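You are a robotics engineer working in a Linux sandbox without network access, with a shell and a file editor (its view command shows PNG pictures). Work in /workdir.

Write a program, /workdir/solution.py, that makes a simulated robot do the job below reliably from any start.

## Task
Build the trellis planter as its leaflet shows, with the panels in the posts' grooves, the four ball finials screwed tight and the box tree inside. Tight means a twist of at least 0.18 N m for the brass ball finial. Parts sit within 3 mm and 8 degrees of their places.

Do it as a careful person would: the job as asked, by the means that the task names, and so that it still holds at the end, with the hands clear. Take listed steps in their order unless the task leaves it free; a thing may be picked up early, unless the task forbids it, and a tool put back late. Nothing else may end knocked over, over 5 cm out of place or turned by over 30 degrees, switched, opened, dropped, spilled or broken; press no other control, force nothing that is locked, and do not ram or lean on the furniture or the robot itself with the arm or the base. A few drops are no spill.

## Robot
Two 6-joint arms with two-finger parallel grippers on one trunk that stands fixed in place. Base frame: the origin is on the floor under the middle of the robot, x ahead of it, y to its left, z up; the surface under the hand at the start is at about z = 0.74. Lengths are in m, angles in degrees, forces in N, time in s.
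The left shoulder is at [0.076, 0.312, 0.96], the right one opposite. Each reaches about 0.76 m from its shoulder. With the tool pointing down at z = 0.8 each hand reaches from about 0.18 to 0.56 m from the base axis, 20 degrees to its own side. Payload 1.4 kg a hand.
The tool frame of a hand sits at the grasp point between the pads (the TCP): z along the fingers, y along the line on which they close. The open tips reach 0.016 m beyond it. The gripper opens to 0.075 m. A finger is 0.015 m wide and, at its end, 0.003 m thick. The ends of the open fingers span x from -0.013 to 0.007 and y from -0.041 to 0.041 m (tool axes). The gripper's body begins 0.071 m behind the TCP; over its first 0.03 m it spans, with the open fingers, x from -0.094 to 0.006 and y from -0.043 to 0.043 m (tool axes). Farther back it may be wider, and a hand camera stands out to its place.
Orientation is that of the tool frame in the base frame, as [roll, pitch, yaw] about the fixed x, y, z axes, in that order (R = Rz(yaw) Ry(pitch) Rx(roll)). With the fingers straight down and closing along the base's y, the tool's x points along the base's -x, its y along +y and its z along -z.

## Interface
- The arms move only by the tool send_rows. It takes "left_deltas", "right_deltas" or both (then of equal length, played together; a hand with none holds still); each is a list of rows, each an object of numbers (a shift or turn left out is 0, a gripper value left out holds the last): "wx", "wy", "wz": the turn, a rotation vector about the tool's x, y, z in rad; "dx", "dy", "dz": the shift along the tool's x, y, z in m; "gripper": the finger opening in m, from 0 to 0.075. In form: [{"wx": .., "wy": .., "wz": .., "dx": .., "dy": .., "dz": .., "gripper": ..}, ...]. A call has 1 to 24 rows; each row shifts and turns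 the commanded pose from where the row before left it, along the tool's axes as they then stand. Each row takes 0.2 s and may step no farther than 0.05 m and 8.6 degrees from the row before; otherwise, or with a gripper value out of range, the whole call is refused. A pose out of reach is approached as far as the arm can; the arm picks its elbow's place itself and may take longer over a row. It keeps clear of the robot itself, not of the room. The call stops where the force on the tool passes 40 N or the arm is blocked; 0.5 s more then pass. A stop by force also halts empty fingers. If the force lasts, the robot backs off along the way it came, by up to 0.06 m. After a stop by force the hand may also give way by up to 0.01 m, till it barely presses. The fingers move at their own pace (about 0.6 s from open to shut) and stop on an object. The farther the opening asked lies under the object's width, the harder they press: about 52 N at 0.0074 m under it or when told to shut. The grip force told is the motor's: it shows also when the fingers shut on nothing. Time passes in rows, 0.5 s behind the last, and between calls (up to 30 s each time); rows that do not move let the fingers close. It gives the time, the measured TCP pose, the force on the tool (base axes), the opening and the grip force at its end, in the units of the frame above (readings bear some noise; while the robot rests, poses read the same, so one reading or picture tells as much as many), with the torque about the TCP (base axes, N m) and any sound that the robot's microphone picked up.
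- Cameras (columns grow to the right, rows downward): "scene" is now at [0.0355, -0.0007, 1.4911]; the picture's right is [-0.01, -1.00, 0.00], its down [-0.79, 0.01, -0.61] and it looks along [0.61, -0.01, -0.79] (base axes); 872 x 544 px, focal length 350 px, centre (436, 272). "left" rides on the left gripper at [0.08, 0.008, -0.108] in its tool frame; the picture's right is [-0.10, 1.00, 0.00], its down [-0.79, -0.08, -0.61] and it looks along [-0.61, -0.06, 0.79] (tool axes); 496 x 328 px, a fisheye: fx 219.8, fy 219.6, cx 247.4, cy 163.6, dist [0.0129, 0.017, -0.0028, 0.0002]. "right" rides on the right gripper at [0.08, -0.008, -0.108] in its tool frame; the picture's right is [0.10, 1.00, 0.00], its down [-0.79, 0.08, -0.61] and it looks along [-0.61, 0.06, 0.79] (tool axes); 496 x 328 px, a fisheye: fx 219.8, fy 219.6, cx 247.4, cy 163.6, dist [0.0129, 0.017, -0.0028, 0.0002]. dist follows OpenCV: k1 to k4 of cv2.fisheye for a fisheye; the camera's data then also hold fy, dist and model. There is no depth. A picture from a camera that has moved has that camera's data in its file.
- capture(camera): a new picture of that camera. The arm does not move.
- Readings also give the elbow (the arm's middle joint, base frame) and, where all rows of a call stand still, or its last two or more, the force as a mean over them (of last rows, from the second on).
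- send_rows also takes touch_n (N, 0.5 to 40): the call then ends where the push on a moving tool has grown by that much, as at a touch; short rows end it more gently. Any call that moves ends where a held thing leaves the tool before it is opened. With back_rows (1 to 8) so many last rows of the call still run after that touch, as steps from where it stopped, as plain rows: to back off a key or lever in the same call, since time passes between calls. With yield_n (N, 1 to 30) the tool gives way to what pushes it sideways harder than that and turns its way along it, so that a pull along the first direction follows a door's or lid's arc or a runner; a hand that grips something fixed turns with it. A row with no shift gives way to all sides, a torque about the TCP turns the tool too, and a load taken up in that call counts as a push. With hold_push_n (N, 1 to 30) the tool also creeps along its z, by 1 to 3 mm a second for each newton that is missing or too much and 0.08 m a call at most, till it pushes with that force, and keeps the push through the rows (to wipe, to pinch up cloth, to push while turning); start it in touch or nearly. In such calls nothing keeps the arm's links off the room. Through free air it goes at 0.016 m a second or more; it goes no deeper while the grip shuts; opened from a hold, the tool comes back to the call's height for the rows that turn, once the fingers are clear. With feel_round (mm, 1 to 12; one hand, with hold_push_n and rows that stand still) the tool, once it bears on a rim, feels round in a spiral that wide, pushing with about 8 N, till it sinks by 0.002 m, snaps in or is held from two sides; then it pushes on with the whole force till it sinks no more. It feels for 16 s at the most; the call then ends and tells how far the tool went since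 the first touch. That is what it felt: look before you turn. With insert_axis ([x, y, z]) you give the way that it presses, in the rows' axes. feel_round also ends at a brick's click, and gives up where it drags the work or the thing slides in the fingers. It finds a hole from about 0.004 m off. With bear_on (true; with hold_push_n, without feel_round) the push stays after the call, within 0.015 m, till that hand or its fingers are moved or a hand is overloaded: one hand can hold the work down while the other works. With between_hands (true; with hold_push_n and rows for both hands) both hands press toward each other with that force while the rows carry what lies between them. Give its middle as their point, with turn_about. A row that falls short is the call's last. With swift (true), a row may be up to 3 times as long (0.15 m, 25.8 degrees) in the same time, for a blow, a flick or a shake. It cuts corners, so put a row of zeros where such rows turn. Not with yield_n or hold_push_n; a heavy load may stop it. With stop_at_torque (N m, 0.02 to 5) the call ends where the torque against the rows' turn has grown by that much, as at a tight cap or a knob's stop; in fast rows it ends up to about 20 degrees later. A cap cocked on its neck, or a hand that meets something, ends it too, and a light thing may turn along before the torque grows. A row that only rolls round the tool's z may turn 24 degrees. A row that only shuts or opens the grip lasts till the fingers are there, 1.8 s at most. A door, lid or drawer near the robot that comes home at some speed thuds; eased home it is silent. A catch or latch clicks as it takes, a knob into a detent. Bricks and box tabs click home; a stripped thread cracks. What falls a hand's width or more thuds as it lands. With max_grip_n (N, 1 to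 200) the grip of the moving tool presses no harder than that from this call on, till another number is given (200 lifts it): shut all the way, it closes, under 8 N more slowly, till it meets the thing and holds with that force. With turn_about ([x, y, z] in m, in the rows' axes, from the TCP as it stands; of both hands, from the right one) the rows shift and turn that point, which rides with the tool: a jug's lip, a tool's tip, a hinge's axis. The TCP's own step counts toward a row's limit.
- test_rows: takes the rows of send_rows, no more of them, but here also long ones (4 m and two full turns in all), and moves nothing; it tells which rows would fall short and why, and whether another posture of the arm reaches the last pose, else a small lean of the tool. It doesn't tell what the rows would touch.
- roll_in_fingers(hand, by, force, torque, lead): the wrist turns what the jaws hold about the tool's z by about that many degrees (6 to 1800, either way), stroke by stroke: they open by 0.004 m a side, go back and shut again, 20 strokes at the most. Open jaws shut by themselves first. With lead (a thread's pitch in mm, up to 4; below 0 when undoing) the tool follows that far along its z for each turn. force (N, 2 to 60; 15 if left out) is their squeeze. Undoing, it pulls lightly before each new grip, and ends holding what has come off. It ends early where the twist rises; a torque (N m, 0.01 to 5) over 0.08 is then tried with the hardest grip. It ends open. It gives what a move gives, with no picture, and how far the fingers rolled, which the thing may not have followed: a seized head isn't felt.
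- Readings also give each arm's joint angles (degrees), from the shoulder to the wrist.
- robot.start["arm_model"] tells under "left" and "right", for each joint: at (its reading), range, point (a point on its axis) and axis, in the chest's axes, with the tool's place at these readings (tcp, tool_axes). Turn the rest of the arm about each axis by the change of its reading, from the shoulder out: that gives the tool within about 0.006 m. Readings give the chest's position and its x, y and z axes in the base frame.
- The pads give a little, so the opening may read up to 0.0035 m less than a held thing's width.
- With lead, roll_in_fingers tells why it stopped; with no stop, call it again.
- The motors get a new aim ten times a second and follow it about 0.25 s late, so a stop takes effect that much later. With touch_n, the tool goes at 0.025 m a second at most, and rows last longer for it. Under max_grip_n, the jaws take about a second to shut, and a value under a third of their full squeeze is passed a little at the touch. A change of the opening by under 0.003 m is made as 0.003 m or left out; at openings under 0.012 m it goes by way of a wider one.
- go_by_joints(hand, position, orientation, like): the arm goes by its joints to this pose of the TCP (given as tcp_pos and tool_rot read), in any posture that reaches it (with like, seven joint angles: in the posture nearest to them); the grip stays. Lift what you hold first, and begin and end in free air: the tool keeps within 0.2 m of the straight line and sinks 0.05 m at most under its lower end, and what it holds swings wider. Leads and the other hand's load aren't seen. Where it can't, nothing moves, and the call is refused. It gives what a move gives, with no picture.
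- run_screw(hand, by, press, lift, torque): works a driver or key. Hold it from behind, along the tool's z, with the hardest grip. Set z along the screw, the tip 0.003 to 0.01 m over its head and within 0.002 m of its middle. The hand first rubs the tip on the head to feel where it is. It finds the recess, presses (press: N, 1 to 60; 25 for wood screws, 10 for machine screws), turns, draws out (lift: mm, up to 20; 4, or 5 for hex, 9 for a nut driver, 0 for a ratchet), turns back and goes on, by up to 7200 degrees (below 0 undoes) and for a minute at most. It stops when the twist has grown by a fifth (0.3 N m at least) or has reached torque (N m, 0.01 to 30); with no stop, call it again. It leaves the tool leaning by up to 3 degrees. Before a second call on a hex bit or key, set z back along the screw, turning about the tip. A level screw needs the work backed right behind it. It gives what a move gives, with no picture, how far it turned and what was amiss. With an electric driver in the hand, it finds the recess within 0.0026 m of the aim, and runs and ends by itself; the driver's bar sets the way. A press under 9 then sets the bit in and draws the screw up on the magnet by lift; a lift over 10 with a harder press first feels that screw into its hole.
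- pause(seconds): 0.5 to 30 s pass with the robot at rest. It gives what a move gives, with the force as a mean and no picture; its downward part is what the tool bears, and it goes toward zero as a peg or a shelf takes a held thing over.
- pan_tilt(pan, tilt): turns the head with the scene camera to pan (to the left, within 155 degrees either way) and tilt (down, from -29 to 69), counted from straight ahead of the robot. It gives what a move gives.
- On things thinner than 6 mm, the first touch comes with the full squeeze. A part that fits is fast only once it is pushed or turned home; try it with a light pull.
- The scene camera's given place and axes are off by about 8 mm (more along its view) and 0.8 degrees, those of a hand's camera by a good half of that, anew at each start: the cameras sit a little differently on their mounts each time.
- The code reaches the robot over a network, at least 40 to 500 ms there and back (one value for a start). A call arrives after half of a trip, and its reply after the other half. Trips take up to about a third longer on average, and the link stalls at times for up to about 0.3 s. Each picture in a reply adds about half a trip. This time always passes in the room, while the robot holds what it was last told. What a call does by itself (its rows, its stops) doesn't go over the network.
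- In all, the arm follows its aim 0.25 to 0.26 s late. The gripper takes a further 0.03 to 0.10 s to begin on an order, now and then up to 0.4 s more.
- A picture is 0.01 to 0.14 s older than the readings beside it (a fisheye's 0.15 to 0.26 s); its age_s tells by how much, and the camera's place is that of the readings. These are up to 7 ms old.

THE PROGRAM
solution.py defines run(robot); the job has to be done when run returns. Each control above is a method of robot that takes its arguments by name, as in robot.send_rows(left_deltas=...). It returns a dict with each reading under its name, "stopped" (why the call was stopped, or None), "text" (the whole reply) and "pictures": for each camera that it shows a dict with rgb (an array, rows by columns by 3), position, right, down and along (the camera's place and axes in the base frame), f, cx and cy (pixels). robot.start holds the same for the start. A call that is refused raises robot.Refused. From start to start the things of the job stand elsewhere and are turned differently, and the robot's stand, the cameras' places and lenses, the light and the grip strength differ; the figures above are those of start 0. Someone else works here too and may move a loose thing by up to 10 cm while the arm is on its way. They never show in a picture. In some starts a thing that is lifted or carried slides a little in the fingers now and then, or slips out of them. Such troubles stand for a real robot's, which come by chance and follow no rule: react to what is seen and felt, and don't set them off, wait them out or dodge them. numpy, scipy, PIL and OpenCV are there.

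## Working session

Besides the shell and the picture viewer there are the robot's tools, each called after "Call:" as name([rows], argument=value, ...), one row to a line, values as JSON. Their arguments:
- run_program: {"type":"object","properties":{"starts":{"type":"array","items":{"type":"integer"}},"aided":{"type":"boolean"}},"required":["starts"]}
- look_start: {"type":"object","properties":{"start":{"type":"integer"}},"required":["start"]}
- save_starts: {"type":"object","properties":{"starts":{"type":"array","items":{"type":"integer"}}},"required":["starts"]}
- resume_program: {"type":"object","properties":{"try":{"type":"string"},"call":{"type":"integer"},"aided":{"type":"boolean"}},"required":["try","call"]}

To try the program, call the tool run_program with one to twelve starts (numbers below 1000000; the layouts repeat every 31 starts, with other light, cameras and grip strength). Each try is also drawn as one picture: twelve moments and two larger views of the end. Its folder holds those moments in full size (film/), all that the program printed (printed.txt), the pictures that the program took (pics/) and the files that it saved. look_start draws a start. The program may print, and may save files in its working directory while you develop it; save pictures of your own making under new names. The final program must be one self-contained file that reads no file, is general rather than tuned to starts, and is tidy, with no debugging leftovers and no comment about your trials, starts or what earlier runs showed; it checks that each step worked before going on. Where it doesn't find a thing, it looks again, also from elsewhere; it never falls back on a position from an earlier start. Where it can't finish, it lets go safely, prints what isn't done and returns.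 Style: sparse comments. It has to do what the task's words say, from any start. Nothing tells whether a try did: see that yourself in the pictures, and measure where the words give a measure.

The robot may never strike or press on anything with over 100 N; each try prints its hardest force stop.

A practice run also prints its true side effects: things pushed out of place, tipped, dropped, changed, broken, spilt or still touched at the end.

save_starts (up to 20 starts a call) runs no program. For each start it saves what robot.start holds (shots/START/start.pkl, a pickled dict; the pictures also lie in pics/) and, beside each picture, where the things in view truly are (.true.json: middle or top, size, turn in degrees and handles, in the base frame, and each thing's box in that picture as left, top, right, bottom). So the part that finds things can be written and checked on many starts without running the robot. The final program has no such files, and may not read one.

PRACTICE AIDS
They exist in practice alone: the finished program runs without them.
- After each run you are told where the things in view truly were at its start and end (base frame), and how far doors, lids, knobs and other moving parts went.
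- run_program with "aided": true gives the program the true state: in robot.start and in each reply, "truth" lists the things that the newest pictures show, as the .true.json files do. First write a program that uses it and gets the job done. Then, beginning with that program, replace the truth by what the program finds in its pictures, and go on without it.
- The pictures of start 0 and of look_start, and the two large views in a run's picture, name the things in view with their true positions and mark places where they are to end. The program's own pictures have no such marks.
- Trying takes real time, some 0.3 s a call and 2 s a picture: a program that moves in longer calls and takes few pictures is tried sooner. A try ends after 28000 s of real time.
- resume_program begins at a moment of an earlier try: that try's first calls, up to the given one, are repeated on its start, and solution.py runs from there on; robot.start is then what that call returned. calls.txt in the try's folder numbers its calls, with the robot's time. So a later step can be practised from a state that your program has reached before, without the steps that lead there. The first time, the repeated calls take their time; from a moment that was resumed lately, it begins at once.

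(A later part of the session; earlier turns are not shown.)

View /workdir/v/a.png

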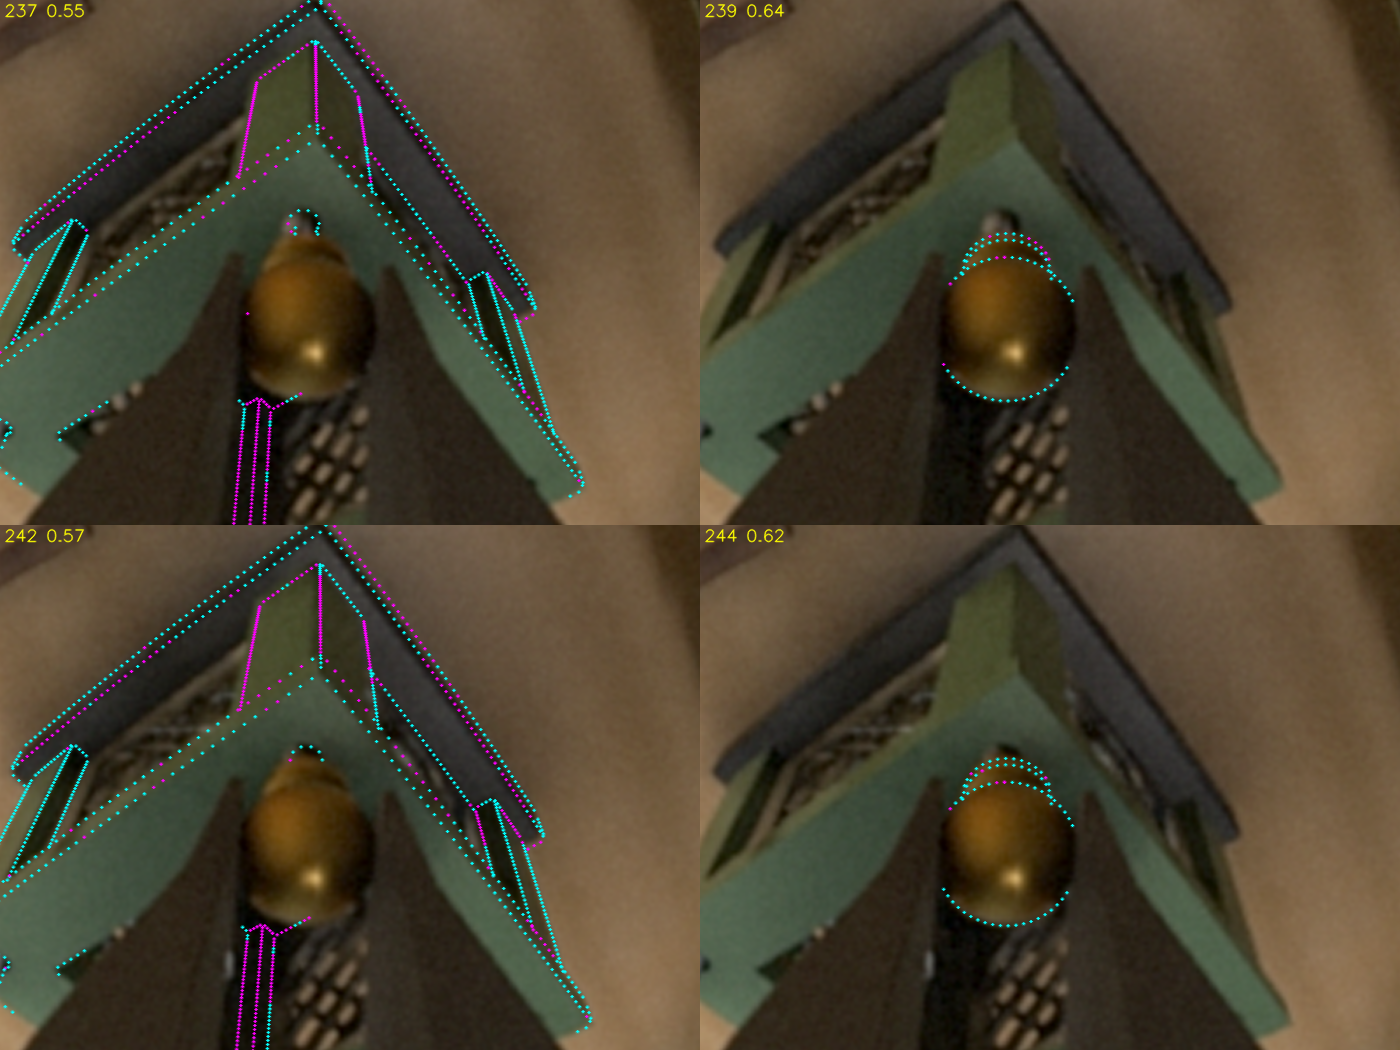

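```bash
cd /workdir && ls && wc -l src/*.py dev/*.py && df -h . | tail -1 && cat src/a_geometry.py src/b_shapes.py
```

```text
dev
kin.py
old
pics
runs
shots
solution.py
src
start0
tools.py
v
   159 src/a_geometry.py
   259 src/b_shapes.py
   341 src/c_estimate.py
   204 src/d_arm.py
    53 src/e_survey.py
   278 src/f_job.py
   289 src/g_build.py
    30 dev/bias.py
    35 dev/bias2.py
    16 dev/body.py
    42 dev/cal1.py
    21 dev/cal2.py
    50 dev/cal3.py
    30 dev/cal4.py
    60 dev/cal5.py
    58 dev/cal6.py
    34 dev/cal7.py
    67 dev/collect.py
    40 dev/colours.py
    29 dev/common.py
    71 dev/dry.py
    27 dev/dv.py
    22 dev/dv2.py
     3 dev/ed.py
    77 dev/hooks.py
     9 dev/make.py
    15 dev/mv.py
    25 dev/mv2.py
     9 dev/plot.py
    32 dev/shapecal.py
    20 dev/show.py
    15 dev/side.py
    20 dev/slim.py
    16 dev/spot.py
    29 dev/stair.py
    13 dev/t1.py
     6 dev/t2.py
    30 dev/t3.py
    17 dev/t4.py
    13 dev/t_survey.py
    20 dev/x_body.py
    20 dev/x_feel.py
    30 dev/x_fin.py
    17 dev/x_prof.py
    21 dev/x_tour.py
  2672 total
/dev/vda        252G  5.4G   76G   7% /
"""Builds the trellis planter: posts, panels, top rim, finials and box tree."""
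import itertools
from functools import partial

import cv2
import numpy as np
from scipy.linalg import block_diag
from scipy.optimize import linear_sum_assignment
from scipy.sparse.csgraph import dijkstra
from scipy.spatial import ConvexHull
from scipy.spatial.transform import Rotation

MM = 0.001
TABLE = 0.74
UP = np.array([0.0, 0.0, 1.0])


# ---------------------------------------------------------------- poses

def unit(v):
    v = np.asarray(v, float)
    return v / np.maximum(np.linalg.norm(v, axis=-1, keepdims=True), 1e-12)


def wrap(angle, period=360.0):
    return (angle + period / 2) % period - period / 2


def shift(x=0.0, y=0.0, z=0.0):
    T = np.eye(4)
    T[:3, 3] = x, y, z
    return T


def turn(axis, degrees):
    c, s = np.cos(np.radians(degrees)), np.sin(np.radians(degrees))
    i, j = {'x': (1, 2), 'y': (2, 0), 'z': (0, 1)}[axis]
    T = np.eye(4)
    T[i, i], T[i, j], T[j, i], T[j, j] = c, -s, s, c
    return T


def pose_of(rotation, position):
    T = np.eye(4)
    T[:3, :3], T[:3, 3] = rotation, position
    return T


def inv(T):
    return pose_of(T[:3, :3].T, -T[:3, :3].T @ T[:3, 3])


def apply(T, points):
    return np.asarray(points, float) @ T[:3, :3].T + T[:3, 3]


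def step_pose(step):
    return pose_of(Rotation.from_rotvec(step[3:]).as_matrix(), step[:3])


def step_between(A, B):
    """Shift and rotation vector that lead from A to B, in A's axes."""
    D = inv(A) @ B
    return np.r_[D[:3, 3], Rotation.from_matrix(D[:3, :3]).as_rotvec()]


def apart(A, B):
    step = step_between(A, B)
    return np.linalg.norm(step[:3]), np.degrees(np.linalg.norm(step[3:]))


def between(A, B, share):
    return A @ step_pose(step_between(A, B) * share)


def standing(x, y, z, yaw=0.0):
    return shift(x, y, z) @ turn('z', yaw)


def yaw_of(T):
    return np.degrees(np.arctan2(T[1, 0] - T[0, 1], T[0, 0] + T[1, 1]))


def tilt_of(T):
    return np.degrees(np.arccos(np.clip(T[2, 2], -1, 1)))


def pointing(yaw=0.0, lean=0.0, side=0.0):
    """Tool axes: fingers down, then leant so that they point out along yaw."""
    return turn('z', yaw) @ turn('y', -lean) @ turn('x', side) @ turn('y', 180)


# ---------------------------------------------------------------- arm kinematics

SIGN = {'left': 1.0, 'right': -1.0}
JOINT_LOW = np.array([-148.0, -88, 2, -88, 2, -118])
JOINT_HIGH = np.array([173.0, 118, 175, 88, 178, 118])
UPPER_ARM, FOREARM, WRIST_LINK = 0.264, np.array([0.245, 0.0, 0.06]), 0.074
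WRIST_TO_TCP = np.array([0.044, 0.0, 0.1663])
HAND_SPHERES = np.array([[80, 0, -115, 35], [-44, 45, -95, 45], [-44, -45, -95, 45], [-44, 0, -166, 65]]) * MM


def shoulder(side):
    return np.array([0.06, 0.3 * SIGN[side], 0.96])


def link_frames(side, q):
    s = SIGN[side]
    frames = [shift(*shoulder(side)) @ turn('z', -s * q[0])]
    for link in (shift(x=0.02) @ turn('y', q[1]),
                 shift(z=UPPER_ARM) @ turn('y', q[2] - 90),
                 shift(*FOREARM) @ turn('y', q[3] - 90),
                 shift(z=-WRIST_LINK) @ turn('x', s * (q[4] - 90)),
                 turn('z', s * q[5]),
                 turn('y', 180) @ shift(*WRIST_TO_TCP)):
        frames.append(frames[-1] @ link)
    return frames


def forward(side, q):
    return link_frames(side, q)[-1]


def joint_twists(side, q, about):
    """Motion of the point `about` and turn of the tool for one radian of each joint."""
    s, columns = SIGN[side], []
    for frame, axis, sign in zip(link_frames(side, q), (2, 1, 1, 1, 0, 2), (-s, 1, 1, 1, s, s)):
        spin = sign * frame[:3, axis]
        columns.append(np.r_[np.cross(spin, about - frame[:3, 3]), spin])
    return np.array(columns).T


def inverse(side, T):
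    """Joint angles for a tool pose, and their least distance from a limit (below 0: out of reach)."""
    s = SIGN[side]
    wrist = apply(T, -WRIST_TO_TCP) - shoulder(side)
    swing = np.degrees(np.arctan2(wrist[1], wrist[0]))
    M = turn('z', -swing) @ T @ turn('y', 180)
    pitch = np.arctan2(M[0, 2], M[2, 2])
    out = np.hypot(wrist[0], wrist[1]) - 0.02 + WRIST_LINK * np.sin(pitch)
    up = wrist[2] + WRIST_LINK * np.cos(pitch)
    fore = np.linalg.norm(FOREARM)
    cos_bend = (out ** 2 + up ** 2 - UPPER_ARM ** 2 - fore ** 2) / (2 * UPPER_ARM * fore)
    bend = np.arccos(np.clip(cos_bend, -1, 1))
    q2 = np.arctan2(out, up) - np.arctan2(fore * np.sin(bend), UPPER_ARM + fore * np.cos(bend))
    q3 = bend + np.arctan2(FOREARM[2], FOREARM[0])
    q = np.degrees([-s * np.radians(swing), q2, q3, pitch - q2 - q3 + np.pi,
                    np.pi / 2 - s * np.arcsin(np.clip(M[1, 2], -1, 1)), s * np.arctan2(M[1, 0], M[1, 1])])
    stretch = np.degrees(bend) / 2 if cos_bend < 1 else 100 * (1 - cos_bend)
    return q, min((q - JOINT_LOW).min(), (JOINT_HIGH - q).min(), stretch, body_room(side, T) / MM)


def body_room(side, T):
    """How far the hand and its camera stay from the robot's own trunk and shoulder."""
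    centres = apply(T, HAND_SPHERES[:, :3])
    trunk = np.hypot(np.maximum(centres[:, 0] - 0.158, 0), np.maximum(centres[:, 2] - 0.915, 0))
    out = np.maximum(np.hypot(*(centres - shoulder(side))[:, :2].T) - 0.055, 0)
    column = np.hypot(out, np.maximum(centres[:, 2] - 1.02, 0))
    return (np.minimum(trunk, column) - HAND_SPHERES[:, 3]).min()


# ---------------------------------------------------------------- shapes

class Shape:
    """A part's edges as sample points and its bulk as convex solids. Given in mm, kept in m."""

    def __init__(self, spacing=2.5):
        self.spacing = spacing * MM
        self.samples = np.zeros((0, 13))
        self.cones, self.balls, self.solids, self.paints = [], [], [], []
        self.skin = np.zeros((0, 3))

    def edge(self, a, b, face1, face2, weight=1.0):
        a, b = np.array(a) * MM, np.array(b) * MM
        count = max(2, round(np.linalg.norm(b - a) / self.spacing))
        rows = [np.r_[a + f * (b - a), unit(b - a), face1, face2, weight]
                for f in (np.arange(count) + 0.75) / (count + 0.5)]
        self.samples = np.vstack([self.samples, rows])

    def outline(self, corners, z, face, weight=1.0):
        """A level polygon; material lies to the left of its sides."""
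        for a, b in zip(corners, np.roll(corners, -1, axis=0)):
            self.edge([*a, z], [*b, z], face, unit([b[1] - a[1], a[0] - b[0], 0]), weight)

    def uprights(self, corners, z0, z1, weight=1.0):
        for a, b, c in zip(np.roll(corners, 1, axis=0), corners, np.roll(corners, -1, axis=0)):
            n1, n2 = unit([b[1] - a[1], a[0] - b[0], 0]), unit([c[1] - b[1], b[0] - c[0], 0])
            if np.cross(n1, n2)[2] > 0:
                self.edge([*b, z0], [*b, z1], n1, n2, weight)

    def circle(self, centre, radius, face, outward=1.0, weight=1.0):
        ways = np.c_[ring(1.0, max(10, round(2 * np.pi * radius * MM / self.spacing)))]
        rows = [np.r_[(np.array(centre) + radius * np.r_[way, 0]) * MM, -way[1], way[0], 0, face, outward * way, 0, weight]
                for way in ways]
        self.samples = np.vstack([self.samples, rows])

    def cone(self, centre, z0, r0, z1, r1, weight=1.0):
        self.cones.append((np.array(centre) * MM, z0 * MM, r0 * MM, z1 * MM, r1 * MM, weight))

    def ball(self, centre, radius, lowest, weight=1.0):
        self.balls.append((np.array(centre) * MM, radius * MM, lowest * MM, weight))

    def solid(self, corners):
        corners = np.array(corners) * MM
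        hull = ConvexHull(corners)
        self.solids.append(np.unique(hull.equations.round(7), axis=0))
        for i, j in {tuple(sorted(pair)) for face in hull.simplices for pair in itertools.combinations(face, 2)}:
            count = int(np.linalg.norm(corners[i] - corners[j]) / (12 * MM)) + 2
            self.skin = np.vstack([self.skin, np.linspace(corners[i], corners[j], count)])
        self.skin = np.unique(self.skin.round(5), axis=0)

    def prism(self, corners, z0, z1, top=None):
        top = corners if top is None else top
        self.solid([[*c, z0] for c in corners] + [[*c, z1] for c in top])

    def paint(self, tint, spots, z, weight=1.0):
        """Spots at which a picture shows this colour, or, with a weight below 0, does not."""
        self.paints.append((tint, np.array([[*spot, h] for spot in spots for h in np.ravel(z)]) * MM, weight))

    def edges_from(self, eye):
        """Points, tangents and weights of the edges that face the eye."""
        point, tangent, n1, n2 = (self.samples[:, i:i + 3] for i in (0, 3, 6, 9))
        sight = unit(eye - point)
        facing = np.maximum((sight * n1).sum(1), (sight * n2).sum(1)) > 0.08
        parts = [np.c_[point, tangent, self.samples[:, 12]][facing]]
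        for centre, z0, r0, z1, r1, weight in self.cones:
            count = max(2, round((z1 - z0) / self.spacing))
            f = (np.arange(count) + 0.75) / (count + 0.5)
            slope, off = (r1 - r0) / (z1 - z0), eye[:2] - centre
            cosine = (r0 + slope * (eye[2] - z0)) / np.linalg.norm(off)
            for side in (1, -1) if abs(cosine) < 0.95 else ():
                a = np.arctan2(off[1], off[0]) + side * np.arccos(cosine)
                out = np.array([np.cos(a), np.sin(a), 0])
                point = np.r_[centre, z0] + np.outer(f * (z1 - z0), UP) + np.outer(r0 + f * (r1 - r0), out)
                parts.append(np.c_[point, np.tile(np.r_[unit(UP + slope * out), weight], (count, 1))])
        for centre, radius, lowest, weight in self.balls:
            sight, sine = unit(eye - centre), radius / np.linalg.norm(eye - centre)
            across = unit(np.cross(sight, [0.1, 0.2, 1]))
            ways = ring(1.0, max(24, round(7 * radius / self.spacing))) @ [across, np.cross(sight, across)]
            point = centre + radius * (sine * sight + np.sqrt(1 - sine ** 2) * ways)
            parts.append(np.c_[point, np.cross(sight, ways), np.full(len(ways), weight)][point[:, 2] > lowest])
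        return np.vstack(parts)

    def hides(self, eye, points):
        hidden = np.zeros(len(points), bool)
        for planes in self.solids:
            height = points @ planes[:, :3].T + planes[:, 3]
            rate = planes[:, :3] @ eye + planes[:, 3] - height
            crossing = -height / np.where(np.abs(rate) < 1e-9, 1e-9, rate)
            enter = np.where(rate < -1e-9, crossing, 0).max(1)
            hidden |= np.where(rate < -1e-9, 1, crossing).min(1) > np.maximum(enter, 0)
        return hidden

    def distance(self, points):
        """A lower bound on how far the nearest of the points lies outside."""
        return min(((points @ planes[:, :3].T + planes[:, 3]).max(1).min() for planes in self.solids), default=1.0)


def square(half_x, half_y=None, centre=(0.0, 0.0)):
    half_y = half_x if half_y is None else half_y
    return np.array([[-half_x, -half_y], [half_x, -half_y], [half_x, half_y], [-half_x, half_y]]) + centre


def ring(radius, count=12):
    angles = np.arange(count) * 2 * np.pi / count
    return radius * np.column_stack([np.cos(angles), np.sin(angles)])


def border(half):
    return np.vstack([square(half), square(half, half / 3), square(half / 3, half)])


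def base_shape():
    shape = Shape(3.0)
    shape.outline(square(75.6), 26, UP)
    shape.outline(square(75.8), 8, -UP, 0.3)
    shape.uprights(square(75.6), 10, 24, 0.3)
    shape.prism(square(74.8), 8.5, 25.5)
    shape.circle([0, 0, 31], 31.9, UP, -1, 0.3)
    for corner in square(56):
        shape.uprights(square(4, centre=corner), 28, 103, 0.5)
        shape.cone(corner, 113, 2.5, 131, 2.5)
        shape.prism(square(3.6, centre=corner), 26, 108)
        shape.prism(ring(2.1, 6) + corner, 108, 133)
    shape.paint('slate', np.vstack([border(67), square(12)]), 26)
    shape.paint('slate', border(90), 20, -1.0)
    return shape


def post_shape():
    shape, h, g, d = Shape(2.0), 12, 3.8, 7.55
    section = np.array([[-h, -h], [h, -h], [h, -g], [d, -g], [d, g], [h, g],
                        [h, h], [g, h], [g, d], [-g, d], [-g, h], [-h, h]])
    shape.outline(section, 86, UP, 1.5)
    shape.outline(square(4.5)[::-1], 86, UP, 1.5)
    shape.outline(section, 0, -UP, 0.7)
    shape.uprights(section, 1, 85, 0.5)
    shape.prism(square(11.6), 0.4, 85.6)
    shape.paint('green', square(5), (15, 70), 0.4)
    return shape


def panel_shape():
    shape = Shape(2.5)
    shape.outline(square(47.5, 3), 85, UP)
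    shape.outline(square(47.5, 3), 0, -UP, 0.5)
    shape.uprights(square(47.5, 3), 1, 84, 0.5)
    for x, z in itertools.product((-47.5, 47.5), (0, 85)):
        shape.edge([x, -2, z], [x, 2, z], [np.sign(x), 0, 0], UP if z else -UP, 5.0)
    shape.prism(square(47.1, 2.7), 0.4, 84.6)
    shape.paint('white', [(-35, 0), (0, 0), (35, 0)], (50, 78), 0.3)
    return shape


def rack_shape():
    shape = Shape(5.0)
    shape.outline(square(112.5, 125, (0, 75)), 8, UP, 0.3)
    shape.prism(square(112, 124.5, (0, 75)), 0, 7.5)
    shape.prism(square(103, 57, (0, 130)), 7, 26)
    shape.paint('board', border(1) * [102, 115] + [0, 75], 8, 0.6)
    shape.paint('board', border(1) * [125, 138] + [0, 75], 0, -0.6)
    return shape


def rim_shape():
    shape = Shape(3.0)
    shape.outline(square(71), 10, UP)
    shape.outline(square(71), 0, -UP, 0.5)
    shape.uprights(square(71), 1, 9, 0.5)
    shape.outline(square(44)[::-1], 10, UP)
    for corner in square(56):
        shape.circle([*corner, 10], 3.5, UP, -1)
    for quarter in range(4):
        shape.prism(square(70.6, 13.1, (0, 57.5)) @ turn('z', 90 * quarter)[:2, :2], 0.4, 9.6)
    shape.paint('green', np.vstack([border(64), border(51)]), 10)
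    shape.paint('green', np.vstack([border(84), square(28)]), 10, -1.0)
    return shape


def rest_shape():
    shape = Shape()
    shape.prism(square(75), 0, 16)
    return shape


def finial_shape():
    shape = Shape(1.6)
    shape.ball([0, 0, BALL_HEIGHT / MM], 13.25, 10)
    shape.circle([0, 0, 0], 9, -UP, 1, 0.7)
    shape.circle([0, 0, 2.5], 9, UP, 1, 0.7)
    shape.prism(ring(8.6), 0.3, 2.2)
    shape.prism(ring(6), 2, 9)
    shape.solid([[*c, BALL_HEIGHT / MM + z] for z, r in ((-11.5, 5), (-5, 11.4), (5, 11.4), (11.5, 5)) for c in ring(r)])
    shape.paint('brass', ring(8, 8), 19.5)
    shape.paint('brass', ring(23, 10), 19.5, -2.0)
    return shape


def tree_shape():
    shape = Shape(3.0)
    shape.cone([0, 0], 3, 28.3, 72, 34.9)
    shape.cone([0, 0], 77, 39, 89, 39)
    shape.circle([0, 0, 0], 28, -UP, 1, 0.5)
    shape.circle([0, 0, 76], 39, -UP, 1, 0.5)
    shape.circle([0, 0, 90], 39, UP)
    shape.circle([0, 0, 90], 31, UP, -1, 0.5)
    shape.cone([0, 0], 97, 4, 137, 3.7)
    shape.ball([0, 0, CROWN_HEIGHT / MM], 27.5, 143, 0.5)
    shape.prism(ring(27.5, 16), 0.5, 76, ring(34.6, 16))
    shape.prism(ring(38.5, 16), 76.5, 89.5)
    shape.prism(ring(3.2, 6), 89, 142)
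    shape.solid([[*c, CROWN_HEIGHT / MM + z] for z, r in ((-25, 10), (-11, 24.5), (11, 24.5), (25, 10)) for c in ring(r)])
    shape.paint('clay', np.vstack([ring(20, 8)]), (5, 30))
    shape.paint('clay', ring(50, 10), 10, -0.5)
    shape.paint('green', ring(17, 6), (90, 167), 0.6)
    return shape


def finger_shapes(mirror):
    """One finger, from its pad's plane outward: the edges that the hand's camera sees, and its bulk."""
    outer = np.array([[5.82, 3.24, 14], [6.26, 4.36, 6], [5.73, 6.41, -4], [7.16, 8.08, -16],
                      [6.34, 15.08, -30], [6.45, 19.87, -42]])
    inner = np.array([[-6.53, 0.21, 14], [-14.38, 0.1, 5], [-26.04, 0.71, -8], [-45.76, 2.1, -30]])
    tip = np.array([[5.82, 0.6, 15.85], [5.82, 2.85, 15.85]])
    flip, toward_camera = np.array([1, mirror, 1]), unit([0.6, 0, -0.8])
    edges, bulk = Shape(1.8), Shape()
    for line in (outer, inner, tip):
        for a, b in zip(line * flip, line[1:] * flip):
            edges.edge(a, b, toward_camera, toward_camera, 2.0 if line is tip else 1.0)
    for z0, z1 in ((17, -16), (-16, -72)):
        corners = []
        for z in (z0, z1):
            back = np.interp(z, [-72, -30, -8, 17], [-85, -47, -27.5, -6])
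            thick = np.interp(z, [-72, -16, 17], [36, 10, 4.5])
            corners += [[x, y, z] for x in (8, back) for y in (-1, thick if x > 0 else 0.8 * thick)]
        bulk.solid(np.array(corners) * flip)
    return edges, bulk


def hand_shape():
    shape = Shape()
    shape.prism(square(52, 68, (-43, 0)), -110, -67)
    shape.prism(ring(36, 8) + [-44, 0], -200, -110)
    return shape


def camera_shape():
    shape = Shape()
    shape.prism(square(18), -34, 2)
    return shape


SLAB_TOP, POST_TOP, RIM_TOP, STUD_TOP = 26 * MM, 112 * MM, 122 * MM, 133 * MM
POST_LENGTH, PANEL_HEIGHT, ROD_OFFSET = 86 * MM, 85 * MM, 56 * MM
BALL_HEIGHT, CROWN_HEIGHT = 19.5 * MM, 167 * MM
REST_TOP, RACK_ROW = 17 * MM, np.array([-87, -29, 29, 87]) * MM
SHAPES = {'base': base_shape(), 'post': post_shape(), 'panel': panel_shape(), 'rack': rack_shape(),
          'rim': rim_shape(), 'rest': rest_shape(), 'finial': finial_shape(), 'tree': tree_shape()}
```

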